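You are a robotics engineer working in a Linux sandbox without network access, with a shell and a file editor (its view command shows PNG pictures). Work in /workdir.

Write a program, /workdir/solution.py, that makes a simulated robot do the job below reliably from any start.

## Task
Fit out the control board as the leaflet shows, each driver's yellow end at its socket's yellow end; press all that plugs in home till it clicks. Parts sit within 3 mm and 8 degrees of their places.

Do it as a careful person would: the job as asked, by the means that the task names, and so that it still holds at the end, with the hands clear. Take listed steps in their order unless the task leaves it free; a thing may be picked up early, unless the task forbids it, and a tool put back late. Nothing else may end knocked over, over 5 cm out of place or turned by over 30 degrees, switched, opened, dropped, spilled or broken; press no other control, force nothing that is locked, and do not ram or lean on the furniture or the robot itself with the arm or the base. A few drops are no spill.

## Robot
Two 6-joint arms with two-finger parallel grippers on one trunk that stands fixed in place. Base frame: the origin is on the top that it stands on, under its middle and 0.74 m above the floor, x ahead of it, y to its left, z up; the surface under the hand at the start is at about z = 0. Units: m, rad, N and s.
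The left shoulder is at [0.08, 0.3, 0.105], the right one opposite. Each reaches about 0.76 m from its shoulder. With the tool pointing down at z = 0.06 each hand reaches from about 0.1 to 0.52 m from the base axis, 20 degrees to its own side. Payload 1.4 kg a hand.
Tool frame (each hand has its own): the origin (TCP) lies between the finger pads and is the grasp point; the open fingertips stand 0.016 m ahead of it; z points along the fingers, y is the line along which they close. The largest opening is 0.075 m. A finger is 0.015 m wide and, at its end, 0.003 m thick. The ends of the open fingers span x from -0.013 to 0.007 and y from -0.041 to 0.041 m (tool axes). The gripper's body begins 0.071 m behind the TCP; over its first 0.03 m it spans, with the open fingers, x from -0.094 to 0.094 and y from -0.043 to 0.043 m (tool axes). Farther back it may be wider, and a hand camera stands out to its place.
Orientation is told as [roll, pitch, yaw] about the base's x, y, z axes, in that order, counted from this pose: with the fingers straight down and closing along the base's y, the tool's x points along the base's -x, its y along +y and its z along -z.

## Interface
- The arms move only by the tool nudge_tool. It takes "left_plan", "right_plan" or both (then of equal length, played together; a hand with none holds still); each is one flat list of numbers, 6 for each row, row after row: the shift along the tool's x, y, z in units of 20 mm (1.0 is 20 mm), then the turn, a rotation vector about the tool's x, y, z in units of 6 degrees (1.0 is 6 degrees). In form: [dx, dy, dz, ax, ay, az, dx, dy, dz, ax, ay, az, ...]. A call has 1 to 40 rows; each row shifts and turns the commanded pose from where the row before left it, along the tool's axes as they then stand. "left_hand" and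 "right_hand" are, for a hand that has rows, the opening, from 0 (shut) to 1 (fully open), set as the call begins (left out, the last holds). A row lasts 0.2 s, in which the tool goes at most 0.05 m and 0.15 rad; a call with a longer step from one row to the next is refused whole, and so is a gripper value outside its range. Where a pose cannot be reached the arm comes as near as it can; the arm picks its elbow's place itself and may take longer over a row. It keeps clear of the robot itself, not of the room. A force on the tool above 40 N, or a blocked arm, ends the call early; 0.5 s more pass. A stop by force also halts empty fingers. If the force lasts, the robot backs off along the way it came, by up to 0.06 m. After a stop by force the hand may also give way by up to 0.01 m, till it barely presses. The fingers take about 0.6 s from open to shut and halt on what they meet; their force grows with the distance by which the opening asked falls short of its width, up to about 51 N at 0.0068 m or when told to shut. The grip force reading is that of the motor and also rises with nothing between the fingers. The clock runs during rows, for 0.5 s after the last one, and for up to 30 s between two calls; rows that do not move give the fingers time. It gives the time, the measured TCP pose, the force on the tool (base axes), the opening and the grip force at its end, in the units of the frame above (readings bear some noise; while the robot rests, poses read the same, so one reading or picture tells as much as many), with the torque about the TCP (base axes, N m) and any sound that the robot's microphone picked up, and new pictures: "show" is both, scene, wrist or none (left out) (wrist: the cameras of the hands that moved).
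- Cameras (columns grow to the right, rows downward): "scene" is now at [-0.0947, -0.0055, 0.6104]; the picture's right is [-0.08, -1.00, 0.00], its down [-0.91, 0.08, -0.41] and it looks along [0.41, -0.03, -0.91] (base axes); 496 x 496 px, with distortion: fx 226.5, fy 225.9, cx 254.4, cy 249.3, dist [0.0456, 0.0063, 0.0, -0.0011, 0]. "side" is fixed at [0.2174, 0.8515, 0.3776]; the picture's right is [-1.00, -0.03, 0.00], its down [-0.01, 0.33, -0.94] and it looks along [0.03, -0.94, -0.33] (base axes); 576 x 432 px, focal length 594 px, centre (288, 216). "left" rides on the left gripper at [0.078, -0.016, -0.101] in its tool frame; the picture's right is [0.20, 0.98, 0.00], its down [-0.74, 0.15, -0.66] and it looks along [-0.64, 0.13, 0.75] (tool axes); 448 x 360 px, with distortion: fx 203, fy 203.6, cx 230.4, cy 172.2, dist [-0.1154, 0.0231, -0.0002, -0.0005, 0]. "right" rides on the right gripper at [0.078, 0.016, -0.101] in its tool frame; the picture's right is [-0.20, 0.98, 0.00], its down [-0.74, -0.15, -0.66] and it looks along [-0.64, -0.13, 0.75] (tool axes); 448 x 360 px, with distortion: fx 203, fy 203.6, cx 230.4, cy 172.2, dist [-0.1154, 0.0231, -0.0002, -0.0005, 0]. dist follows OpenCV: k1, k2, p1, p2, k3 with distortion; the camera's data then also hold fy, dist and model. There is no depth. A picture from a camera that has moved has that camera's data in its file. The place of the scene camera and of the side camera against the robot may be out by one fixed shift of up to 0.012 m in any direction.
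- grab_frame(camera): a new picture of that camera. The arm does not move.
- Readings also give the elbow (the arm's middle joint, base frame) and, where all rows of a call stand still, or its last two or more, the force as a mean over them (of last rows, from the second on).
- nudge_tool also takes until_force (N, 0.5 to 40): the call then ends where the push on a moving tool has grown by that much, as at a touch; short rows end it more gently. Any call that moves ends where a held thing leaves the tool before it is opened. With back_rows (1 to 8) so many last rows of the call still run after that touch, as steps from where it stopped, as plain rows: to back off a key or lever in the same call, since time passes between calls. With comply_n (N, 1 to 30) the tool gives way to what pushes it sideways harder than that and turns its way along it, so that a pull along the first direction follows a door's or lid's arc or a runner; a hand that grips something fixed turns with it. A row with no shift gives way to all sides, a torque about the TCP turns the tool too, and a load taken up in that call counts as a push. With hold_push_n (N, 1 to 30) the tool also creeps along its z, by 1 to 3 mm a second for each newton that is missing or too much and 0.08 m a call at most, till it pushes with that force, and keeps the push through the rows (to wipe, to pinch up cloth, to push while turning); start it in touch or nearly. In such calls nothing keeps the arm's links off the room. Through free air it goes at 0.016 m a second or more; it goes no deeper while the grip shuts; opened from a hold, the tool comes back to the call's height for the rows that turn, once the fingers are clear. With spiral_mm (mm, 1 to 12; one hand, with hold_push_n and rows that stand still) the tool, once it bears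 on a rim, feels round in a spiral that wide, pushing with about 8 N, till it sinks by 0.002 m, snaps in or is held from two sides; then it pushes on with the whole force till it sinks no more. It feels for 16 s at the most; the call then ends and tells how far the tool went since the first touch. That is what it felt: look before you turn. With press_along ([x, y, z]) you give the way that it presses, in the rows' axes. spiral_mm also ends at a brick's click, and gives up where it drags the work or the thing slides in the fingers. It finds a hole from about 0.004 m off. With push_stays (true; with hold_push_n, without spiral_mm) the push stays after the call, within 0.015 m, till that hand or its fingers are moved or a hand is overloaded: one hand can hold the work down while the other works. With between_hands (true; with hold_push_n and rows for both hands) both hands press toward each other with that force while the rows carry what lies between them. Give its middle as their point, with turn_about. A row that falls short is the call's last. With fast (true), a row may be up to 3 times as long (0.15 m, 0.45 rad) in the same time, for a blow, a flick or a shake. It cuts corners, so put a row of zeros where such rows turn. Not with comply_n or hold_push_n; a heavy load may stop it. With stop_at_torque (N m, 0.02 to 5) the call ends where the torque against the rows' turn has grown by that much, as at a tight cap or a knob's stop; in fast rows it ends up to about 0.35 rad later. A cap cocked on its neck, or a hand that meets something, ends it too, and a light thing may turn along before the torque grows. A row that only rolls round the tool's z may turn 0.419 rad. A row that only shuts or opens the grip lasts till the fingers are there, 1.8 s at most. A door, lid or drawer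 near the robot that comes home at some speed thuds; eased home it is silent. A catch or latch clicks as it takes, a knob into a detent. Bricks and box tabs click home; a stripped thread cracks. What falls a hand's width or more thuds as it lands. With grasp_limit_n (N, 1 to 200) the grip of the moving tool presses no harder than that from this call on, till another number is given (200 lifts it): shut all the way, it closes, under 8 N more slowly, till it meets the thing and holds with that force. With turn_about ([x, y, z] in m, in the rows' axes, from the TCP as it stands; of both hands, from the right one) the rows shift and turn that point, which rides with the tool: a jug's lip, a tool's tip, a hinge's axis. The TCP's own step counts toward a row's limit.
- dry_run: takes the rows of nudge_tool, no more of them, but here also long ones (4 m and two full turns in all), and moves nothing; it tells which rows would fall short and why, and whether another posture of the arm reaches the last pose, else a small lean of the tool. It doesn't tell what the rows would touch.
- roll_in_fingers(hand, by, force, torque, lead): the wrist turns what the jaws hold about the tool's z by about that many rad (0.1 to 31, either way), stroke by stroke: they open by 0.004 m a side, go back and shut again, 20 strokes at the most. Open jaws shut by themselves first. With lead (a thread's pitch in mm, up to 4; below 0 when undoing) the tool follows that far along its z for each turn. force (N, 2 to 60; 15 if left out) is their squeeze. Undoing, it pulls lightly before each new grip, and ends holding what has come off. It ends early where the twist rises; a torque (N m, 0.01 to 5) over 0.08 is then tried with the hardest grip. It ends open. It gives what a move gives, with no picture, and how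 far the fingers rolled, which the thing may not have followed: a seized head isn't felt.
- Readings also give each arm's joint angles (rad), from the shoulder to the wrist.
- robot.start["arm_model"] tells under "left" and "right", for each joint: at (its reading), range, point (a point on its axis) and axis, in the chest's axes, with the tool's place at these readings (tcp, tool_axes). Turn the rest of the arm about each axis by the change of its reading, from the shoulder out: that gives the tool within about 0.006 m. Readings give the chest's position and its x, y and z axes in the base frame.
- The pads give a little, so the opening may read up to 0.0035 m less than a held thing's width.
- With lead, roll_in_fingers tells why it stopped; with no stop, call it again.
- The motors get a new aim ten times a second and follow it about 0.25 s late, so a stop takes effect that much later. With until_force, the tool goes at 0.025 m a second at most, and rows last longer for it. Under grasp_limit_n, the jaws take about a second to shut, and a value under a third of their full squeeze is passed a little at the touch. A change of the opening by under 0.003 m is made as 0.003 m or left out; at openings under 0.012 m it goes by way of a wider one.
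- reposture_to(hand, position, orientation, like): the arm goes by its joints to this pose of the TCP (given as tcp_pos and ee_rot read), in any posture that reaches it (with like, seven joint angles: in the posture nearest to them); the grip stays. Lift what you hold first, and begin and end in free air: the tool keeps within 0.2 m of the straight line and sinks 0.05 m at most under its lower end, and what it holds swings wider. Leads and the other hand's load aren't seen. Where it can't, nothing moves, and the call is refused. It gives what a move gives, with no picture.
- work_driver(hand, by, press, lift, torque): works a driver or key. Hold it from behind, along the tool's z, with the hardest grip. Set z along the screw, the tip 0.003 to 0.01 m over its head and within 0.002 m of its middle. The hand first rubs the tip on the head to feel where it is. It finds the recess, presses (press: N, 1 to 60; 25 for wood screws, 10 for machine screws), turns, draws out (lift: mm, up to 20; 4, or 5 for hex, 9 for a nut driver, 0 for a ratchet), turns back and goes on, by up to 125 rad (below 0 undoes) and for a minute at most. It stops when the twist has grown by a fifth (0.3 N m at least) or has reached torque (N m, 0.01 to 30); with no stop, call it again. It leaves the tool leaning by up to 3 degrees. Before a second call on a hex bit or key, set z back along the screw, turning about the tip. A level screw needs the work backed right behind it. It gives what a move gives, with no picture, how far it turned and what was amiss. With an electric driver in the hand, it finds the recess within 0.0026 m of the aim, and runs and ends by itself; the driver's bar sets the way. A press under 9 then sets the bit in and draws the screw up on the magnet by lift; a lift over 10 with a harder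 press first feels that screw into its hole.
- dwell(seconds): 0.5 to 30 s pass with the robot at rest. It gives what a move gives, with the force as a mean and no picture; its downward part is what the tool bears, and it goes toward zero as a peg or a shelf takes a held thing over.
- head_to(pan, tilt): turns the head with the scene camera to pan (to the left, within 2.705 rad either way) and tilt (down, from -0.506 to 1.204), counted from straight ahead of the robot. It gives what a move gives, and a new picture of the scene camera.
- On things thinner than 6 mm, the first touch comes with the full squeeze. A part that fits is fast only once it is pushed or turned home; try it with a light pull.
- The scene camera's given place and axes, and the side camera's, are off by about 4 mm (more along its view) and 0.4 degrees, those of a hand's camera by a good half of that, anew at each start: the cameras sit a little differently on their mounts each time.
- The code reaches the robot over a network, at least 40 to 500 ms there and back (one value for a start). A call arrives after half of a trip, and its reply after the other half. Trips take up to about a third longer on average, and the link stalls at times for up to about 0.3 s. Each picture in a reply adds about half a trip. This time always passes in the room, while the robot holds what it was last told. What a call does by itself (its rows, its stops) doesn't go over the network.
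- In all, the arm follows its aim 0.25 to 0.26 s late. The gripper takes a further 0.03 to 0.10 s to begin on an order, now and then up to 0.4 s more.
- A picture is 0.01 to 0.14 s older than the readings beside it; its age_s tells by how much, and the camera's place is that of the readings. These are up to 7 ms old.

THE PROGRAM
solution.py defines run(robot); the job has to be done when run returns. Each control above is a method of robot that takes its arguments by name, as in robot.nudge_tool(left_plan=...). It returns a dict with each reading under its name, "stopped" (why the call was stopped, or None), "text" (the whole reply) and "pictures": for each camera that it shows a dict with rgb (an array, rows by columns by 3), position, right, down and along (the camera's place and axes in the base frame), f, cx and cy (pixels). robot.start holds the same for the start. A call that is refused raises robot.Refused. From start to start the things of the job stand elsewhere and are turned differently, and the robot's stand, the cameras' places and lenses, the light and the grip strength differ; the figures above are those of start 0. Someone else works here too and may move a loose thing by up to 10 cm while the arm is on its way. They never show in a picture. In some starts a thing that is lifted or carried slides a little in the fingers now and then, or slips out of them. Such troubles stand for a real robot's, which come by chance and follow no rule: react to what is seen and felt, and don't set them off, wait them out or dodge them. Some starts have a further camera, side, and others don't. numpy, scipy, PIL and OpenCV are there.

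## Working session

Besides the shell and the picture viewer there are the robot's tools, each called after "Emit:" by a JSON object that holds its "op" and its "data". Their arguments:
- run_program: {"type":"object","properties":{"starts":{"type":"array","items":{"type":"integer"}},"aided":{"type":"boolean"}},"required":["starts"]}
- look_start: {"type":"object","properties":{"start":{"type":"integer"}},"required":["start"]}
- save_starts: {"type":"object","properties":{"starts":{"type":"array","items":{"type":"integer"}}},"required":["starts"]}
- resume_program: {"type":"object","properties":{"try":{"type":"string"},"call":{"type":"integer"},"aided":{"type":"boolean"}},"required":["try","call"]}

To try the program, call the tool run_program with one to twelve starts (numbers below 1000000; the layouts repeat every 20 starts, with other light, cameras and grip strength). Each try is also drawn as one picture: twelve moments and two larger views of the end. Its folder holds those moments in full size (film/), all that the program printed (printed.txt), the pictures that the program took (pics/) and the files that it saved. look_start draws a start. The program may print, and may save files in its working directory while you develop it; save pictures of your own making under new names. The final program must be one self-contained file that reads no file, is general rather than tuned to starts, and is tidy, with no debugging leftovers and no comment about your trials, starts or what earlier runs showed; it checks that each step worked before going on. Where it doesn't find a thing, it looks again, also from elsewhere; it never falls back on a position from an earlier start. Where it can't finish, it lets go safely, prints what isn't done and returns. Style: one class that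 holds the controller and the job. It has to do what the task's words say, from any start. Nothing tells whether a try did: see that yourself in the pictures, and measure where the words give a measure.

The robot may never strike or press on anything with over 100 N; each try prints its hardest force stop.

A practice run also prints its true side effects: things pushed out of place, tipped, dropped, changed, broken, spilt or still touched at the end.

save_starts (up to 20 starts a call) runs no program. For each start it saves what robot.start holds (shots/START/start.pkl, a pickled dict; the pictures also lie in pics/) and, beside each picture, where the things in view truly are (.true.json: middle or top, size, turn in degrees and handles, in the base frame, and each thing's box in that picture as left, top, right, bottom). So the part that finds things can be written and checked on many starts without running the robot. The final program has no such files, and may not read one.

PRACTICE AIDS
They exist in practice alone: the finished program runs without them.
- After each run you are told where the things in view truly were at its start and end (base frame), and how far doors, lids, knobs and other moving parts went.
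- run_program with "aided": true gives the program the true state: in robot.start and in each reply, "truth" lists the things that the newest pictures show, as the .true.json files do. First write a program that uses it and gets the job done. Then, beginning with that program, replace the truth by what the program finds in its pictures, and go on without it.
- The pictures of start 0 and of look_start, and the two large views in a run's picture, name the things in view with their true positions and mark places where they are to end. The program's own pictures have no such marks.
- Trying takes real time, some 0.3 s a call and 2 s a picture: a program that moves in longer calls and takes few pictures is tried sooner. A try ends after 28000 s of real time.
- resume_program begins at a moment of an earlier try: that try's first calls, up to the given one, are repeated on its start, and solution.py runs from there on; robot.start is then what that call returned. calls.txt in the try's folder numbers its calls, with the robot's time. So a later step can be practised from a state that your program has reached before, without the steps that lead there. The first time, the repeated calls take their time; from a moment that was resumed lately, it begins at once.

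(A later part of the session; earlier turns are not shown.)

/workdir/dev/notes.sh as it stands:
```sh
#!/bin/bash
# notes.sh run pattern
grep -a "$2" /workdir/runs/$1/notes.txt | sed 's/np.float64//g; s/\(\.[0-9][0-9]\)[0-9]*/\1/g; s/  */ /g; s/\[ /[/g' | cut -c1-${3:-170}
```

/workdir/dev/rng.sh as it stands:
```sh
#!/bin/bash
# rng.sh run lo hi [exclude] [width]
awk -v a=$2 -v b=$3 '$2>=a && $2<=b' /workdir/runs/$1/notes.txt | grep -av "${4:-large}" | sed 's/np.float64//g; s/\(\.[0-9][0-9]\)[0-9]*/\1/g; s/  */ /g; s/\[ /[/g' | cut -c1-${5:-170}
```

```bash
cd /workdir; cat src/d_vision.py | sed -n '95,420p'; cat dev/rec.py
```

```text
            if not rank:
                np.copyto(crop(nearness, box), near, where=hit)
    return keys, nearness


# ---------------------------------------------------------------- fitting a shape to a picture

def filled_in(values, weight, sigma):
    """A smooth estimate of the values from the weighted pixels, taken from farther off where there are none."""
    rows, cols = weight.shape
    sums = blur(np.concatenate([values * weight[..., None], weight[..., None]], -1), sigma)
    wide = cv2.resize(blur(cv2.resize(sums, (cols // 3 + 1, rows // 3 + 1)), sigma), (cols, rows))
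    sums = sums + 0.02 * wide + 1e-4 * wide.mean((0, 1))
    return sums[..., :-1] / (sums[..., -1:] + 1e-12)


def compare(view, shape, X, others, pivot, soft):
    """Normal equations for the twist that brings the drawn shape onto the picture; shades are fitted along."""
    lens, sigma = view.lens, np.hypot(view.blur, soft)
    window = window_of(lens, carry(X, shape.verts), 6 + 3 * soft)
    if np.diff(window, axis=0).min() < 8:
        return None
    keys, nearness = render(lens, window, shape, X, others)
    shown = np.flatnonzero(np.bincount(keys.ravel(), minlength=3)[2:]) + 2
    cover = np.stack([blur(halved((keys == k).astype(F32)), sigma) for k in (0, 1, *shown)], -1)
    back, known, cover = cover[..., 0], np.clip(1 - 8 * cover[..., 1], 0, 1), cover[..., 2:]
    image = blur(crop(view.rgb, window), soft)
    moments = np.concatenate([image, (image * image).sum(-1, keepdims=True)], -1)
    ground = filled_in(moments, known * (back > 0.97), 1.5 + soft)
    unrest, ground = np.maximum(ground[..., 3] - (ground[..., :3] ** 2).sum(-1), 0), ground[..., :3]
    weight = known * (back < 0.97) / (1 + back * back * unrest / 300)
    used = weight > 0
    if (used & (back < 0.5)).sum() < 12:
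        return None

    a, y, trust, paints = cover[used], (image - back[..., None] * ground)[used], weight[used], shape.colours[shown]
    gain = ((a @ paints * y).sum() + 1) / (((a @ paints) ** 2).sum() + 1)
    stiffness = 1.5 + 15 * soft
    for _ in range(2):
        aw = a.T * trust
        colours = np.linalg.solve(aw @ a + stiffness * np.eye(len(shown)), aw @ y + stiffness * gain * paints)
        trust = weight[used] / (1 + ((y - a @ colours) ** 2).sum(1) / 1500)
    drawn = cover @ colours.astype(F32) + back[..., None] * ground
    rest = image - drawn
    for k in np.flatnonzero((weight[used] @ a > 150) & (soft < 1)):
        drawn += cover[..., k, None] * filled_in(rest, known * cover[..., k] ** 4 + F32(1e-6), 3 + soft)
    rest = image - drawn
    error = (rest * rest).sum(-1)

    gx, gy = (cv2.Sobel(drawn, -1, *d, ksize=1) / 2 for d in ((1, 0), (0, 1)))
    noise = 60 + 0.02 * (gx * gx + gy * gy).sum(-1)
    near = cv2.dilate(nearness, np.ones((int(4 * sigma + 2) | 1,) * 2, np.uint8))[1::2, 1::2]
    used &= near > 0
    u, v = (crop(g, window)[used][:, None] for g in lens.rays[1])
    near, stretch, gx, gy = near[used][:, None], crop(lens.stretch, window)[used], gx[used], gy[used]
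    gu, gv = gx * stretch[:, :1] + gy * stretch[:, 2:3], gx * stretch[:, 1:2] + gy * stretch[:, 3:]
    pull = -np.stack([gu, gv, -gu * u - gv * v], -1) * near[..., None]
    lever = np.stack([u, v, 1 + 0 * u], -1) / near[..., None] - pivot
    J = np.concatenate([pull, np.cross(lever, pull)], -1).reshape(-1, 6)
    Jw = J.T * np.repeat((weight / (noise + blur(error, 1.0)))[used], 3)
    info, pull = Jw @ J, Jw @ rest[used].ravel()
    # Neighbouring pixels err alike, so no fit is believed to better than a part of a pixel.
    sharpness = np.trace(info[:2, :2]) / 2 * (norm(pivot) / lens.f) ** 2
    scale = 1 / (4 + sharpness * (shape.blunt * (1 + soft)) ** 2)
    misfit, plain = np.log1p(error / noise), np.log1p(((image - blur(image, 1.5 + soft)) ** 2).sum(-1) / 60)
    return Record(info=info * scale, pull=pull * scale, cost=float((weight * misfit).sum() / weight.sum()),
                  edges=float((known * (back < 0.995) * (plain - misfit)).sum()))


def align(view, shape, X, others, belief, softs):
    """The pose near X that best fits both the picture and the belief, with the last normal equations."""
    firmness, fit = np.linalg.inv(belief.cov), None
    for soft, steps in softs:
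        for _ in range(steps):
            fit = compare(view, shape, X, others, belief.pivot, soft)
            if fit is None:
                return None
            fit.X = X
            step = np.linalg.solve(fit.info + firmness, fit.pull - firmness @ gap(X, belief.X, belief.pivot))
            X = twist(1.4 * step, belief.pivot) @ X
            if step @ fit.info @ step < 0.3:
                break
    return fit


def align_all(shots, shape, X, softs, tilt=0.4):
    """Fits a shape in the base frame to several pictures, each of whose cameras may be slightly off."""
    firm, loose = np.linalg.inv(scatter(0.0008, 0.005)), np.linalg.inv(scatter(0.008, [tilt, tilt, 0.4]))
    start, poses = X, [X] * len(shots)
    for soft in softs:
        pivot, terms = carry(X, shape.middle), []
        total, pull = loose.copy(), -loose @ gap(X, start, pivot)
        for shot, Y in zip(shots, poses):
            fit = compare(shot.view, shape, shot.into @ Y, shot.others, carry(shot.into, pivot), soft)
            axes, off = np.kron(np.eye(2), shot.into[:3, :3]), gap(Y, X, pivot)
            info, own = (axes.T @ fit.info @ axes, fit.pull @ axes) if fit else (0 * firm, 0 * off)
            give = np.linalg.inv(info + firm)
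            total += firm @ give @ info
            pull += firm @ give @ (own + info @ off)
            terms.append((give, own - firm @ off))
        step = np.linalg.solve(total, pull)
        poses = [twist(1.4 * give @ (own + firm @ step), pivot) @ Y for (give, own), Y in zip(terms, poses)]
        X = twist(1.4 * step, pivot) @ X
    return X, poses, np.linalg.inv(total)


def traits(rgb):
    grey = rgb.mean(-1, keepdims=True)
    return np.concatenate([(rgb[..., :2] - rgb[..., 1:]) * (110 / (grey + 35)), 45 * np.log(grey + 18)], -1)


def outline(lens, shape, X, others):
    """Points of a shape where its paints are seen to end, in its own frame, and their normals in the picture."""
    window = window_of(lens, carry(X, shape.verts), 4)
    if np.diff(window, axis=0).min() < 4:
        return [], []
    keys, nearness = render(lens, window, shape, X, others)
    masks, free = shape.named[keys], cv2.erode((keys != 1).astype(np.uint8), np.ones((5, 5), np.uint8), borderValue=0) > 0
    inner = cv2.erode(masks, cv2.getStructuringElement(cv2.MORPH_CROSS, (3, 3))).reshape(masks.shape)
    edge = np.nonzero((masks > inner) & free[..., None])
    normals = -unit(np.stack([slope[edge] for slope in np.gradient(blur(masks, 1.5), axis=(1, 0))], -1) + 1e-9)
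    px = (np.c_[edge[1], edge[0]] + 0.5 + 0.5 * normals) / 2 - 0.5 + window[0]
    return (carry(inv(X), rays_of(lens, px) / nearness[edge[:2]][:, None]), normals) if len(px) else ([], [])


def trace(view, shape, others, belief, rng):
    """The pose within the belief at which a shape's outline lies best on the picture's edges, whatever its shading."""
    look, firmness, best, cov = traits(view.rgb), np.linalg.inv(belief.cov), np.zeros(6), 2 * belief.cov
    for soft, count in ((1.5, 2400), (1.0, 1200), (0.6, 1000), (0.4, 800), (0.4, 800)):
        points, normals = outline(view.lens, shape, twist(best, belief.pivot) @ belief.X, others)
        length = len(points) / 2
        if length < 20:
            return None
        points, normals = points[::len(points) // 150 + 1], normals[::len(points) // 150 + 1]
        tries = np.r_[[best], rng.multivariate_normal(best, cov, count, method='eigh')]
        px = pixels(view.lens, carry(twist(tries, belief.pivot) @ belief.X, points)).astype(F32)
        slope = sum(cv2.remap(slope, px, None, cv2.INTER_LINEAR) * n[:, None]
                    for slope, n in zip(np.gradient(blur(look, soft), axis=(1, 0)), normals.T.astype(F32)))
        strength = np.log1p((slope * slope).sum(-1) / 4)
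        score = strength.mean(1) - 0.01 * (tries @ firmness * tries).sum(1)
        top = np.argsort(-score)[:count // 40]
        best = tries[top[0]]
        cov = (tries[top] - best).T @ (tries[top] - best) / len(top) + belief.cov / 500
    X = twist(tries[top[:5]].mean(0), belief.pivot) @ belief.X
    J = np.einsum('ni,nij->nj', normals, flow(view.lens, carry(X, points), belief.pivot)[1])
    weight = np.minimum(strength[top[0]] / 4, 1) ** 2 / len(points) / (0.15 ** 2 + 4 / length)
    return Record(X=X, score=score[top[0]], length=length, info=J.T * weight @ J, pull=np.zeros(6))


def peak_offset(before, at, after):
    return (before - after) / (2 * (before - 2 * at + after) - 1e-9)


def lock(view, shape, X, others, cov, pivot, reach):
    """Moves a large shape onto the picture by matching patches round its marks; also tells how many of how many agree."""
    lens = view.lens
    keys, _ = render(lens, np.array([(0, 0), lens.size]), shape, X, others)
    colours = shape.colours * np.array([1 if k[1] in (5, -1) else 0.6 for k in shape.keys], F32)[:, None]
    hidden, want = halved((keys == 1).astype(F32)), traits(blur(halved(colours[keys]), 0.8))
    have = cv2.copyMakeBorder(traits(blur(view.rgb, 0.5)), *[reach] * 4, cv2.BORDER_REPLICATE)
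    marks, found, tried = carry(X, shape.marks), [], 0
    for mark, px in zip(marks, pixels(lens, marks)):
        if mark[2] < 0.03 or not in_picture(lens, px, 3):
            continue
        window = window_of(lens, mark[None], np.clip(0.015 * lens.f / mark[2], 5, 22))
        if crop(hidden, window).mean() > 0.1:
            continue
        tried += 1
        match = cv2.matchTemplate(crop(have, window + [[0], [2 * reach]]), crop(want, window), cv2.TM_CCOEFF_NORMED)
        j, i = np.unravel_index(match.argmax(), match.shape)
        if match[j, i] > 0.4 and 0 < i < 2 * reach and 0 < j < 2 * reach:
            offset = i + peak_offset(*match[j, i - 1:i + 2]), j + peak_offset(*match[j - 1:j + 2, i])
            found.append([*mark, *(px + offset - reach)])
    if len(found) < 3:
        return X, 0, tried
    marks, seen = np.hsplit(np.array(found), [3])
    px, J = flow(lens, marks, pivot)
    firmness = np.linalg.inv(cov)
    picks = np.random.default_rng(0).random((150, len(marks))).argsort()[:, :3]
    At = J[picks].reshape(-1, 6, 6).transpose(0, 2, 1)
    steps = np.linalg.solve(At @ At.transpose(0, 2, 1) + firmness, At @ (seen - px)[picks].reshape(-1, 6, 1))[..., 0]
    error = ((seen - px - np.einsum('nij,kj->kni', J, steps)) ** 2).sum(-1)
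    step = steps[np.argmin(np.minimum(error, 6).sum(1) + 0.3 * (steps @ firmness * steps).sum(1))]
    for _ in range(5):
        px, J = flow(lens, carry(twist(step, pivot), marks), pivot)
        error = ((seen - px) ** 2).sum(-1)
        Jw = J / (1 + error[:, None, None] / 1.5) ** 2
        step += np.linalg.solve(np.einsum('nij,nik->jk', Jw, J) + firmness,
                                np.einsum('nij,ni->j', Jw, seen - px) - firmness @ step)
    return twist(step, pivot) @ X, int((error < 2).sum()), tried


# ---------------------------------------------------------------- finding a shape by its colours

def unlikeness(look, colour, shadow):
    """How unlike the traits of each pixel are to a colour, lit or in shadow at some cost; from 0 to 2.5."""
    least = 2.5
    for shade, cost in ((np.array(colour), 0), (np.multiply(colour, [0.5, 0.44, 0.37]) + [7, 5, 3], shadow)):
        own = traits(shade.astype(F32))
        vivid = np.r_[own[:2] - 11, 0]
        spread = np.diag([3.3, 3.3, 12]) ** 2 + np.outer(vivid, vivid) / 20
        off = (look - own) @ np.linalg.cholesky(np.linalg.inv(spread)).astype(F32)
        least = np.minimum(least, cost + 1.2 * np.log1p((off * off).sum(-1) / 3))
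    return least


def evidence(rgb, paints, grounds):
    """How much each pixel speaks for each paint rather than for one of the background colours."""
    look = traits(rgb)
    ground = np.min([unlikeness(look, colour, 0.8) for colour in grounds], 0)
    signs = np.stack([ground - unlikeness(look, PAINT[paint], 0.2) for paint in paints], -1)
    if 'steel' in paints:  # It mirrors the other paints.
        steel = signs[..., paints.index('steel')]
        np.maximum(steel, signs.max(-1) - 0.4, out=steel)
    return signs


def grounds_round(view, spot, radius):
    """The main colours in a ring round a camera point."""
    ring = spin(Z_AXIS, np.arange(48) * np.pi / 24)[:, None, :, 0] * radius * np.array([1.05, 1.2, 1.35, 1.5])[:, None]
    px = np.clip(pixels(view.lens, spot + ring @ facing(spot).T), 0, np.subtract(view.lens.size, 1)).astype(int)
    samples = view.rgb[px[..., 1], px[..., 0]].reshape(-1, 3)
    cv2.setRNGSeed(0)
    _, labels, colours = cv2.kmeans(samples, 4, None, (1, 8, 0), 2, cv2.KMEANS_PP_CENTERS)
    return colours[np.bincount(labels.ravel(), minlength=4) > 0.12 * len(samples)] + 1


def stencils_of(shape, size=28, count=160):
    """Where a shape's paints show from many sides."""
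    if shape.stencils is None:
        cell = 2.15 * shape.radius / size
        lens = lens_of(0.2 / cell, 0.2 / cell, size / 2 - 0.5, size / 2 - 0.5, np.zeros(5), (size, size))
        k = np.arange(count)
        sides = np.swapaxes(spin(Z_AXIS, k * 2.399963) @ spin(Y_AXIS, np.arccos(1 - (2 * k + 1) / count)), 1, 2)
        window = np.array([(0, 0), lens.size])
        keys = [render(lens, window, shape, pose(R, 0.2 * Z_AXIS - R @ shape.middle))[0] for R in sides]
        masks = np.array([halved(shape.named[k]).ravel() for k in keys])
        shape.stencils = Record(size=size, cell=cell, sides=sides, masks=masks)
    return shape.stencils


def guesses(view, shape, spot, grounds, up, keep, turns=24, slack=6):
    """Likely poses of a shape whose middle is near a camera point; those that lie flat are favoured."""
    stencils = stencils_of(shape)
    size, wide = stencils.size, stencils.size + 2 * slack
    steps = (np.arange(wide) - wide / 2 + 0.5) * stencils.cell
    plane = np.stack([*np.meshgrid(steps, steps), np.zeros((wide, wide))], -1).reshape(-1, 3)
    rolls = facing(spot) @ spin(Z_AXIS, np.arange(turns) * 2 * np.pi / turns)
    points = carry(pose(rolls, spot), plane).reshape(-1, 3)
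    window = window_of(view.lens, points, 2)
    if np.diff(window, axis=0).min() < 4:
        return []
    signs = evidence(crop(view.rgb, window), shape.names, grounds) * crop(view.open, window)[..., None]
    signs = blur(signs, 0.5 * stencils.cell * view.lens.f / norm(spot))
    px = (pixels(view.lens, points) - window[0]).astype(F32).reshape(-1, wide, 2)
    patches = np.stack([cv2.remap(s.copy(), px, None, cv2.INTER_LINEAR) for s in np.moveaxis(signs, -1, 0)], -1)
    patches = patches.reshape(turns, wide, wide, -1)
    shifts = np.array([(i, j) for i in range(0, 2 * slack + 1, 2) for j in range(0, 2 * slack + 1, 2)])
    scores = np.stack([patches[:, j:j + size, i:i + size].reshape(turns, -1) @ stencils.masks.T for i, j in shifts])
    centres = carry(pose(rolls, spot), np.pad(shifts[scores.argmax(0)] - slack, [(0, 0), (0, 0), (0, 1)]) * stencils.cell)
    R, scores = (rolls[:, None] @ stencils.sides).reshape(-1, 3, 3), scores.max(0).ravel()
    scores = scores + 0.15 * abs(scores.max()) * abs(up @ R).max(1) ** 8
    found = []
    for _ in range(keep):
        k = scores.argmax()
        found.append(pose(R[k], centres.reshape(-1, 3)[k] - R[k] @ shape.middle))
        for twin in shape.twins:
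            scores[(R * (R[k] @ twin[:3, :3])).sum((1, 2)) > 1 + 2 * np.cos(0.6)] = -np.inf
    return found


def merit(view, shape, X, others, grounds, reach=0):
    """The best shift of a shape in the picture within reach, the evidence for it, and the pixels it covers."""
    window = window_of(view.lens, carry(X, shape.verts), 2)
    if np.diff(window, axis=0).min() < 4:
        return X, 0, 0
    masks = halved(shape.named[render(view.lens, window, shape, X, others)[0]])
    wide = window + [[-reach], [reach]]
    inside = np.clip(wide, 0, view.lens.size)
    signs = evidence(crop(view.rgb, inside), shape.names, grounds) * crop(view.open, inside)[..., None]
    signs = np.pad(signs, [*abs(wide - inside).T[::-1], (0, 0)])
    match = sum(cv2.matchTemplate(signs[..., k], masks[..., k], cv2.TM_CCORR) for k in range(masks.shape[-1]))
    j, i = np.unravel_index(match.argmax(), match.shape)
    middle = carry(X, shape.middle)
    ray = rays_of(view.lens, pixels(view.lens, middle) + (i - reach, j - reach))
    return shifted(X, unit(ray) * norm(middle) - middle), float(match[j, i]), float(masks.sum())


PLAN_CELL, PLAN_LOW, PLAN_HIGH = 0.003, np.array([0, -0.7]), np.array([0.8, 0.7])


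def plan_pixels(view, camera, height):
    """For the cells of a level grid over the table: their pixels, and whether the picture shows them."""
    x, y = np.meshgrid(*map(np.arange, PLAN_LOW, PLAN_HIGH, [PLAN_CELL] * 2))
    P = carry(inv(camera), np.stack([x, y, np.full(x.shape, height)], -1).reshape(-1, 3)).reshape(x.shape + (3,))
    px = pixels(view.lens, P).astype(F32)
    shown = in_picture(view.lens, px, 1) & (norm(P[..., :2]) < view.lens.widest * P[..., 2])
    return px * shown[..., None], shown * cv2.remap(view.open, px * shown[..., None], None, cv2.INTER_LINEAR)


def plan_of(views, height, paints, grounds):
    """The evidence for each paint on a level grid, as the mean over pictures given with their cameras."""
    total, weight = 0, 0.05
    for view, camera in views:
        px, shown = plan_pixels(view, camera, height)
        signs = evidence(cv2.remap(view.rgb, px, None, cv2.INTER_LINEAR), paints, grounds)
        total, weight = total + signs * shown[..., None], weight + shown[..., None]
    return (total / weight).astype(F32)


def plan_search(plan, shape, paints, yaws, lying=np.eye(3)):
    """For each turn about the vertical: how well a shape's top view fits the plan at best, and its pose there."""
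    size = 2 * int(shape.radius / PLAN_CELL) + 3
    lens = lens_of(5 / PLAN_CELL, 5 / PLAN_CELL, size // 2, size // 2, np.zeros(5), (size, size))
    top_view = pose(DOWN @ lying, 5 * Z_AXIS - DOWN @ lying @ shape.middle)
    masks = halved(shape.named[render(lens, np.array([(0, 0), lens.size]), shape, top_view)[0]])[:, ::-1]
    found = []
    for yaw in yaws:
        turn = cv2.getRotationMatrix2D((size // 2, size // 2), -np.degrees(yaw), 1)
        match = sum(cv2.filter2D(plan[..., k], -1, cv2.warpAffine(masks[..., shape.names.index(paint)], turn, (size, size)),
                                 borderType=cv2.BORDER_CONSTANT) for k, paint in enumerate(paints))
        j, i = np.unravel_index(match.argmax(), match.shape)
        R = spin(Z_AXIS, yaw) @ lying
        origin = PLAN_LOW + np.array([i, j]) * PLAN_CELL - (R @ shape.middle)[:2]
        found.append((float(match[j, i]), pose(R, [*origin, -(shape.verts @ R[2]).min()])))
    return sorted(found, key=lambda f: -f[0])
import os; os.environ["OPENBLAS_NUM_THREADS"]="1"
import sys,pickle,time; sys.path[:0]=['/workdir/src','/workdir/dev']
import numpy as np
np.set_printoptions(precision=2,suppress=True,linewidth=200)
class Recorder:
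    def __init__(s,robot):
        s.robot=robot; s.start=robot.start; s.Refused=robot.Refused; s.f=open('log.pkl','wb'); s.n=0; os.path.exists('src') or os.system('mkdir -p src; cp /workdir/src/*.py src/'); s.put('start',{},robot.start)
    def put(s,*a): pickle.dump(a,s.f); s.f.flush()
    def __getattr__(s,name):
        def call(**kw):
            r=getattr(s.robot,name)(**kw); s.n+=1; s.put(name,kw,r); return r
        return call
def load(run):
    out=[]
    with open(f'/workdir/runs/{run}/log.pkl','rb') as f:
        while True:
            try: out.append(pickle.load(f))
            except Exception: return out
def logger(j,name='notes.txt'):
    f=open(name,'w')
    def log(*w): print('%.0f'%j.reply.get('time_s',0),getattr(j.robot,'n',0),*[np.round(x,2) if isinstance(x,(float,np.ndarray,np.floating)) else x for x in w],file=f,flush=True)
    j.log=log
def save(j,path):
    d={k:v for k,v in vars(j).items() if k not in('robot','log','lenses','lens','shown','fit')+EVENTS}; d['reply']={k:v for k,v in j.reply.items() if k!='pictures'}
    S=[(t.shape,t.shape.stencils,t.shape.grasps) for t in j.things]
    for sh,*_ in S: sh.stencils=sh.grasps=None
    pickle.dump(d,open(path,'wb'))
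    for sh,st,gr in S: sh.stencils,sh.grasps=st,gr
def restore(cls,path,robot=None):
    j=cls(); vars(j).update(pickle.load(open(path,'rb'))); j.robot=robot; j.lenses={}; j.lens={}; vars(j).setdefault('shunned',[])
    for s in j.steps: vars(s).setdefault('shifts',0)
    run=os.path.dirname(path)
    with open(run+'/log.pkl','rb') as f: st=pickle.load(f)[2]
    if 'pictures' in st and hasattr(j,'view_of'):
        for h in st['pictures']:
            if h!='side': j.view_of(h,st['pictures'][h])
    return j
class Replay:
    """Feeds recorded replies back, from call number first on."""
    class Refused(Exception): pass
    class End(BaseException): pass
    def __init__(s,run,first=0): s.L=load(run); s.start=s.L[0][2]; s.n=first
    def __getattr__(s,name):
        def call(**kw):
            s.n+=1
            if s.n>=len(s.L) or s.L[s.n][0]!=name or set(s.L[s.n][1])!=set(kw): raise Replay.End(s.n)
            return s.L[s.n][2]
        return call
def shower(j):
    """Saves a zoomed overlay for each look."""
    import cv2; from mont import overlay,zoom; from d_vision import window_of,carry,inv,crop
    os.makedirs('look',exist_ok=True)
    def shown(view,part):
        if part.X is None: return
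        m=carry(inv(j.camera(view)),j.middle(part)); w=window_of(view.lens,m[None],45 if part.shape.radius<.05 else 180)
        if np.diff(w,axis=0).min()<10: return
        f=3 if part.shape.radius<.05 else 1
        im=np.hstack([zoom(np.clip(crop(view.rgb,w),0,255).astype(np.uint8),f),overlay(j,view,[part,j.board],f,w)])
        cv2.imwrite('look/%04d_%s.jpg'%(j.robot.n,view.name),im[...,::-1],[1,92])
    j.shown=shown
def events(j,path='events.pkl'):
    """Records estimator events for passive replays."""
    f=open(path,'wb')
    def wrap(name):
        inner=getattr(j,name)
        def call(*a):
            b=[('part',j.parts.index(x)) if any(x is p for p in j.parts) else x for x in a]
            pickle.dump((j.robot.n+(name=='look'),name,b),f); f.flush(); return inner(*a)
        setattr(j,name,call)
    for name in EVENTS:
        if hasattr(j,name): wrap(name)
EVENTS=('look','attach','bear','release')
def stream(path):
    out=[]
    with open(path,'rb') as f:
        while True:
            try: out.append(pickle.load(f))
            except Exception: return out
def passive(cls,run,first,last=10**9,each=None,log=None):
    L=load(run); j=restore(cls,f'/workdir/runs/{run}/job_{first}.pkl'); E=stream(f'/workdir/runs/{run}/events.pkl'); from a_geometry import Record
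    j.robot=Record(n=first); j.log=log or (lambda *a:None); j.snap=lambda h:j.view_of(h,j.reply['pictures'][h]); j.sight_board=lambda v:j.sight_large(j.board,v)
    if each: each(j)
    for n in range(first+1,min(last+1,len(L))):
        j.robot.n=n
        if L[n][0]=='nudge_tool': j.note(L[n][2])
        for m,name,a in E:
            if m==n: getattr(j,name)(*[j.parts[x[1]] if isinstance(x,tuple) and x[0]=='part' else x for x in a])
    return j
def rerun(run,first,hook,own=True):
    """Runs the run's own code again on its recorded replies, from a saved job on; hook(j,*words) gets the log."""
    if own: sys.path.insert(0,f'/workdir/runs/{run}/src')
    import l_job,cv2; cv2.setNumThreads(1)
    j=restore(l_job.Job,f'/workdir/runs/{run}/job_{first}.pkl',Replay(run,first)); j.log=lambda *w:hook(j,*w)
    name=[l.split(None,3)[3].strip() for l in open(f'/workdir/runs/{run}/notes.txt',errors='ignore') if l.split()[1:3] in ([str(first),'STEP'],[str(first),'ACT'])][-1]
    j.reply=j.robot.L[first][2]; k=[s.name for s in j.steps].index(name)
    try:
        for s in j.steps[k:]+j.steps: j.fit(s)
    except Replay.End as e: print('replay ends',e)
    return j
```

```bash
cd /workdir/runs; for r in 022_* 023_*; do grep -a -B0 " part " $r/notes.txt | sed 's/  */ /g; s/\[ /[/g' | awk -v r=$r '{o=$NF} $5==$6 && $7=="wide" && $8=="True" && $4!="stick" && (o>4 || ($4=="relay" && o>-1)) {print r,$2,$4,$5,$10,$0}' | sed 's/\(^[^ ]* [^ ]* [^ ]* [^ ]* [^ ]*\).*values/\1/' ; done | cut -c1-150 | head -70; echo; for r in 022_* 023_*; do echo -n "$r $(grep -ac 'slipped' $r/notes.txt) | "; done
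```

```text
022_start24 177 driver right 675 [0.8 0.86] miss [0.21 1.7 -0.37 -285.32 27.76 34.56] odds 8.67
022_start24 1005 relay left 2623 [4.07 4.11 4.11] miss [-0.2 -0.86 7.75 230.64 -14.23 35.44] odds 7.07
022_start25 114 driver right 682 [0.27 0.67 0.75] miss [-1.21 -4.02 -3.16 246.1 -37.02 -21.17] odds 5.37
022_start25 1089 bridge right 21863 [1. 1.42 1.48] miss [-0.43 -5.03 2.18 -1.75 3.56 -3.07] odds 186.71
022_start27 617 driver left 513 [-0.03 0.03] miss [-0.14 1.22 -0.14 -427.88 -60.98 -54.58] odds 19.18
022_start29 189 driver left 940 [-0.39 0.39] miss [0.54 3.07 -0.82 7.65 11.08 -126.61] odds 5.31
022_start32 763 fuse right 449 [0.17 0.06 0.23] miss [0.05 -1.61 0.95 -330.45 47.19 50.41] odds 25.49
022_start32 1331 fuse right 459 [0.27 0.17 0.56] miss [0.27 -1.53 2.42 -374.93 61.71 53.11] odds 23.09
022_start35 983 fuse right 597 [-0.73 -0.59 1.58] miss [-0.79 -5.68 -0.98 -60.6 0.83 47.07] odds 8.26
022_start37 95 driver left 960 [0.54 1.96] miss [0.68 -1.5 -1.97 38.32 8.97 2.23] odds 25.54
022_start37 1416 bridge right 22006 [1.12 1.56] miss [-0.05 -3.18 2.64 5.31 -4.58 3.49] odds 83.73
022_start39 347 driver right 660 [-0.55 -0.7 -0.07] miss [3.3 12.29 3.42 93.3 -14.14 -29.5 ] odds 758.1
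023_start43 1116 relay left 2021 [2.89 3.03] miss [0.24 -3.05 5.52 -356.63 -56.98 -45.9 ] odds 5.6
023_start43 1136 relay right 1975 [3.2 3.57] miss [-0.4 0.26 -3.09 483.04 -63.22 -52.42] odds 11.81
023_start49 1255 bridge left 20641 [1.2 1.22] miss [0.3 -0.67 -2.1 -13.88 -0.12 3.64] odds 4.42
023_start53 841 relay left 2304 [2.98 3.26 3.32] miss [-0.27 1.34 3.36 -96.37 -33.5 -20.05] odds 14.98
023_start53 893 relay left 2442 [4.76 4.75 4.77] miss [-0.01 -0.89 -0.34 -31.88 -14.59 0.3 ] odds 0.22

022_start21 0 | 022_start24 0 | 022_start25 0 | 022_start27 0 | 022_start29 0 | 022_start30 0 | 022_start32 1 | 022_start33 0 | 022_start35 0 | 022_start37 1 | 022_start38 0 | 022_start39 0 | 023_start41 0 | 023_start42 0 | 023_start43 0 | 023_start46 1 | 023_start47 0 | 023_start48 0 | 023_start49 0 | 023_start50 1 | 023_start51 0 | 023_start53 1 | 023_start54 0 | 023_start56 0 | 
```

```bash
cd /workdir/dev; f(){ ./rng.sh $1 $2 $3 "large\|settle\|grasp\|press left 5\|press right 5\|press [a-z]* 1[04] " 165 | cut -d' ' -f2-; }; ./notes.sh 023_start43 "STEP [XY]"; ./notes.sh 023_start43 "PECK" | head -1; f 023_start43 255 345; echo; ./notes.sh 023_start42 "STEP [e1]";  f 023_start42 515 660
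```

```text
0 0 STEP X driver
626 324 STEP Y driver
445 197 PECK [0. 0.] [0.76 1.3 5.79 0.76 -9.99 4.1 ]
255 press left 18 [0.25 0.31 15.68] [-0.94 -0.22 -1.16 2.77 10.53 -5.03] 
256 press left 22 [0.67 0.14 20.66] [-0.86 0.32 -1.85 0.69 11.11 -5.26] 
257 press left 26 [0.58 0.48 23.61] [-1.49 -0.24 -3.51 1.37 12.99 -5.27] 
258 press left 30 [1.78 0.18 27.83] [-2.51 -0.04 -4.8 1.38 12.98 -5.27] 
259 press left 34 [1.4 0.05 29.17] [-2.73 0.15 -9.08 2.14 23.07 -5.52] 
262 part driver board left wide True area 574 colour 1.07 values [2.13 2.19] miss [-0.01 0.65 -2.39 -44.04 38.7 14.05] odds -5.89
262 END X driver False True [-2.2 -3.88 5.31 -35.08 -19.27 112.2 ]
266 part driver board left wide True area 551 colour 1.02 values [1.75 1.84 1.86] miss [0.06 0.62 -1.16 -37.8 43.64 24.49] odds -5.67
270 part driver board left wide True area 607 colour 0.92 values [1.46 1.62] miss [0.14 0.55 -2.48 12.51 25.68 2.65] odds -6.07
275 press left 12 [0.63 -0.19 12.69] [0.06 0.09 1.22 -6.95 -2.36 -0.7 ] 
276 press left 18 [0.47 0.28 16.87] [0.02 -0.58 0.05 -6.37 3.63 -0.81] 
277 press left 22 [-0.02 0.67 20.02] [-0.36 -1.51 -0.89 -5.81 1.45 -2.7 ] 
278 press left 26 [-0.41 0.98 24.17] [-0.38 -1.98 -1.72 -5. 4.32 -2.69] 
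279 press left 30 [0.5 -0.08 26.61] [-1.72 -0.84 -4.44 -3.86 17.32 -0.88] 
280 press left 34 [1.16 0.07 30.06] [-1.82 0.3 -7.92 -3.74 22.38 1.03] 
283 part driver board left wide True area 552 colour 0.82 values [1.37 1.47 1.49] miss [0.11 0.2 -1.51 -11.9 36.06 19.66] odds -6.18
283 END X driver False True [-2.28 -3.81 5.35 -29. -7.73 118.53]
283 PLAN X driver 2.29 ['left'] [2.29]
286 part driver board left near True area 474 colour 0.57 values [1.01] miss [0.03 0.06 -0.09 -1.07 6.85 1.78] odds -5.22
291 part driver board left near True area 593 colour 0.6 values [0.91] miss [0. 0.01 -0.05 -3.94 7.61 1.3 ] odds -5.87
296 part driver board left near True area 585 colour 0.6 values [0.86] miss [-0.02 -0.01 -0.01 -4.35 7.13 1.57] odds -6.14
301 shut left 13.9 13.0 51.1 [0.33 0.31 -0.79]
303 part driver left left near True area 637 colour 0.79 values [1.36] miss [-0.17 1.55 -0.89 -36.75 -0.46 2.19] odds -1.72
303 PLAN X driver 1.75 ['left'] [1.75]
305 part driver left left near True area 633 colour 0.81 values [1.57] miss [0.05 0.21 -1.13 -2.53 6.09 -0.8 ] odds -3.63
309 part driver left left near True area 633 colour 0.73 values [1.26] miss [0.04 0.14 -0.94 -21.76 1.48 -0.82] odds -3.84
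317 PECK [0. 0.] [-0.48 0.58 4.37 -1.32 5.41 2.72]
320 press left 18 [1.19 -0.1 16.96] [-2.35 -0.34 -5.48 -5.06 14.87 0.08] 
321 press left 22 [1.49 -0.19 18.01] [-3.16 0.42 -10.77 -4.49 27.82 -0.4 ] snap
324 END X driver True True [-0.16 0.33 -2.38 -13.45 -0.24 1.46]
324 STEP Y driver
324 PLAN Y driver 5.53 ['left', 'right', 'left'] [0.62 0.24 1.67]
327 part driver None left near True area 582 colour 1.05 values [2.13] miss [0.49 0.21 0.2 2.02 -14.06 -13.79] odds -2.34
332 part driver None left near True area 797 colour 1.04 values [1.84] miss [-0.07 -0.17 0.02 -6.15 -3.71 3.74] odds -6.22
337 part driver None left near True area 789 colour 1.02 values [1.76] miss [-0.27 -0.23 0.07 -17.96 3.21 2.76] odds -6.11
342 shut left 19.3 20.3 50.7 [0.39 -0.52 -0.1 ]
344 part driver left left near True area 923 colour 0.81 values [1.89] miss [-0.14 1.25 0.14 5.31 7.09 8.44] odds -2.04
344 PLAN Y driver 5.67 ['left', 'right', 'left'] [0.48 0.24 1.67]

672 369 STEP extruder driver
1099 614 STEP 10 A fuse
1362 775 STEP 15 A fuse
515 SETBACK the right hand is held off the driver
518 PLAN extruder driver 7.41 ['left', 'right'] [1.14 3.12]
521 part driver left left near True area 898 colour 1.3 values [1.65] miss [0.06 0.01 0.08 2.29 -3.98 -1.95] odds -4.81
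523 part driver left right wide True area 1510 colour 1.2 values [2.55 2.7 ] miss [-0.89 0.75 -1.68 -23.93 17.81 19.77] odds -3.47
526 part driver left right wide True area 440 colour 1.7 values [2.39 2.6 2.67] miss [-0.36 0.37 -1.99 29.9 104.25 26.7 ] odds -1.35
531 part driver left right wide True area 518 colour 1.47 values [1.87 2.15 2.15] miss [0.03 0.56 -3.19 26.28 71.77 15.94] odds -2.59
536 part driver left right wide True area 553 colour 1.35 values [1.73 2. ] miss [0.46 0.77 -3.9 26.36 67.95 11.62] odds -2.97
541 shut right 12.9 13.0 52.7 [-1.3 0.29 0.36]
544 part driver right right near True area 496 colour 0.95 values [1.21] miss [-0.06 -0.72 -0.38 23.52 -10.32 -4.86] odds -1.49
545 part driver right left near True area 338 colour 1.02 values [1.83] miss [0.63 0.92 1.11 10.12 11.3 -15.68] odds -2.34
546 PLAN extruder driver 3.12 ['right'] [3.12]
548 part driver right right near True area 499 colour 1.39 values [1.97] miss [0.06 -0.02 0.05 4.25 -9.11 0.33] odds -3.3
551 part driver right right near True area 500 colour 1.47 values [2.09] miss [0.04 0.05 0.02 3.89 -4.55 -3.57] odds -3.73
559 PECK [0. 0.] [0.28 0.09 5.03 -3.4 3.16 1.85]
562 press right 18 [1. 0.23 16.36] [-3.38 0.13 -8.3 -5.25 25.49 4.43] 
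564 part driver right right near True area 502 colour 1.43 values [1.91] miss [0.03 0.14 -0.02 4.47 -6.53 -2.3 ] odds -3.87
564 SEAT [0.07 0.08 2.4 -6.13 -4.24 7.5 ] 2.5
565 press right 2 [0.25 -0.48 -2.11] [0.07 -0.18 -4.88 -8.23 6.11 -0.98] 
566 PULL 0.91
568 press right 18 [1.66 0.59 18.15] [-5.59 1.87 -6.83 -10.43 24.84 7.55] 
571 press right 18 [1.74 -1. 18.79] [-3.79 0.26 -6.81 -4.59 26.2 6.9 ] 
575 part driver board right near True area 534 colour 1.63 values [1.93] miss [0.83 -0.19 -1.01 -5.71 41.49 13.53] odds -2.18
575 END extruder driver False True [0.61 1.61 1.78 15.28 31. 8.97]
579 part driver board left wide True area 703 colour 1.32 values [1.95 2.06] miss [0.75 2.41 -2.14 -18.26 20.82 -6.03] odds -1.36
584 part driver board left near True area 866 colour 1.29 values [1.96] miss [0.2 0.01 -0.01 1.5 -3.78 -2.4 ] odds -5.64
589 press left 12 [1.54 -1.22 12.24] [5.9 -2.36 1.93 -11.2 -22.57 -6.05] 
590 press left 18 [0.01 0.03 16.92] [5.79 -2.64 1.33 -9.22 -22.19 -4.06] 
591 press left 22 [-0.18 -0.33 20.16] [5.77 -2.44 0.62 -9.56 -20.33 -6.53] 
592 press left 26 [-0.98 -0.36 23.15] [4.61 -2.01 -0.68 -6.45 -14.9 -5.73] 
593 press left 30 [0.57 -0.39 27.43] [3.62 -1.48 -3.29 -3.68 -7.57 -5.37] 
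594 press left 34 [0.52 -0.84 29.74] [3.49 -1.23 -5.9 0.07 -5.95 -5.59] 
597 part driver board left wide True area 793 colour 1.21 values [0.36 1.62 1.64] miss [2.35 1.1 -0.95 101.69 -55.71 -157.54] odds 60.79
597 END extruder driver False True [1.39 -0.29 4.3 190.84 55.96 59.84]
601 part driver board left near True area 584 colour 0.96 values [0.97] miss [-1.12 -0.77 1.2 67.84 -2.3 51.95] odds -2.37
604 part driver board left wide True area 604 colour 1.14 values [1.1 1.12] miss [-0.39 -0.39 0.53 41.14 -21.57 19.49] odds -4.31
607 press left 12 [0.03 0.16 10.71] [0.05 0.02 -0.59 -2.15 -0.4 -0.42] 
608 press left 18 [-0.29 0.29 16.75] [-0.26 -0.18 -1.09 -2.16 -0.4 -0.42] 
609 press left 22 [-0.39 0.38 19.9 ] [-0.56 -0.17 -1.79 -2.16 -0.42 -2.42] 
610 press left 26 [-0.42 0.31 23.05] [-0.68 -0.15 -2.19 0.58 1.88 -2.01] 
611 press left 30 [-0.94 0.82 25.05] [-2.34 1.02 -6.48 6.77 15.55 -1.64] 
612 press left 34 [-0.34 -0.3 26.78] [-8.4 3.13 -12.45 19.57 47.99 1.8 ] snap
614 END extruder driver True True [0.41 -0.44 2.68 275.33 7.06 20.16]
614 STEP 10 A fuse
614 PLAN 10 A fuse 6.19 ['right', 'left'] [2.23 1.79]
618 part fuse None right near True area 450 colour 1.62 values [2.21] miss [-1.56 -1.91 -1.4 9.57 15.37 4.39] odds -1.72
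623 part fuse None right near True area 556 colour 1.29 values [1.59] miss [0.4 0.45 0.03 -1.54 4.35 -2.5 ] odds -4.59
628 part fuse None right near True area 552 colour 1.41 values [1.92] miss [-0.21 -0.26 0.08 -7.1 5.92 1.52] odds -5.36
633 shut right 18.2 19.0 52.4 [-0.1 -0.11 1.09]
635 part fuse right right near True area 577 colour 1.25 values [1.61] miss [0.12 -0.79 0.17 38.22 -5.27 -22.05] odds -1.9
635 PLAN 10 A fuse 4.96 ['right', 'left'] [1. 1.79]
637 part fuse right right near True area 572 colour 1.06 values [1.44] miss [0.07 0. 0.03 3.86 -1.2 -8.24] odds -4.6
639 part fuse right left near True area 590 colour 0.73 values [1.07] miss [0.17 -0.63 -1.09 -13.64 24.31 34.54] odds -2.48
642 part fuse right left near True area 131 colour 1.13 values [0.98] miss [-0.76 -0.36 0.11 2.79 -2.11 -3.72] odds -3.44
647 part fuse right left near True area 171 colour 0.85 values [0.88] miss [0.1 -0.14 -0.02 1.32 -2.97 -1.08] odds -4.78
652 part fuse right left near True area 166 colour 0.88 values [0.9] miss [-0. -0.13 -0. 0.82 0.05 -0.17] odds -4.81
656 SETBACK the left hand is held off the fuse
659 PLAN 10 A fuse 5.77 ['right', 'left'] [1. 2.43]
```

```bash
cd /workdir; wc -l src/*.py; ls dev | head -120
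```

```text
   204 src/a_geometry.py
   108 src/b_shapes.py
   180 src/c_models.py
   420 src/d_vision.py
   237 src/e_filter.py
   180 src/f_motion.py
   113 src/g_survey.py
   228 src/h_parts.py
   175 src/i_grasps.py
   225 src/j_handle.py
   200 src/k_plug.py
    96 src/l_job.py
  2366 total
__pycache__
armerr.py
armerr2.py
base.py
bfit.pkl
bfit2.pkl
bfit4.pkl
bposes.pkl
cams4.pkl
clicks.py
dry.py
fake.py
fitb.py
fitb2.py
fitb3.py
fitb4.py
fitf.py
fitf2.py
fitp.py
fits10.pkl
fitt.py
fref.pkl
looks.py
masks.pkl
models.py
mont.py
notes.sh
pposes.pkl
prep11.py
prep12.py
rec.py
rect.py
replay4.py
rng.sh
shapefit.py
sol_main.py
sub.py
surv.py
t1.py
t10.py
t11.py
t12.py
t13.py
t14.py
t15.py
t16.py
t17.py
t18.py
t19.py
t2.py
t20.py
t21.py
t22.py
t23.py
t24.py
t25.py
t26.py
t27.py
t28.py
t29.py
t3.py
t30.py
t31.py
t32.py
t33.py
t34.py
t35.py
t36.py
t37.py
t38.py
t39.py
t4.py
t40.py
t41.py
t42.py
t43.py
t44.py
t45.py
t46.py
t47.py
t48.py
t49.py
t5.py
t50.py
t51.py
t52.py
t53.py
t54.py
t55.py
t56.py
t57.py
t58.py
t59.py
t6.py
t60.py
t61.py
t62.py
t63.py
t64.py
t65.py
t66.py
t67.py
t68.py
t69.py
t7.py
t70.py
t71.py
t8.py
t9.py
tcoarse.py
tcol.py
tfake.py
tfing.py
tleaf.py
tour.py
tplan.py
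vis.py
wrapper_full.py
```

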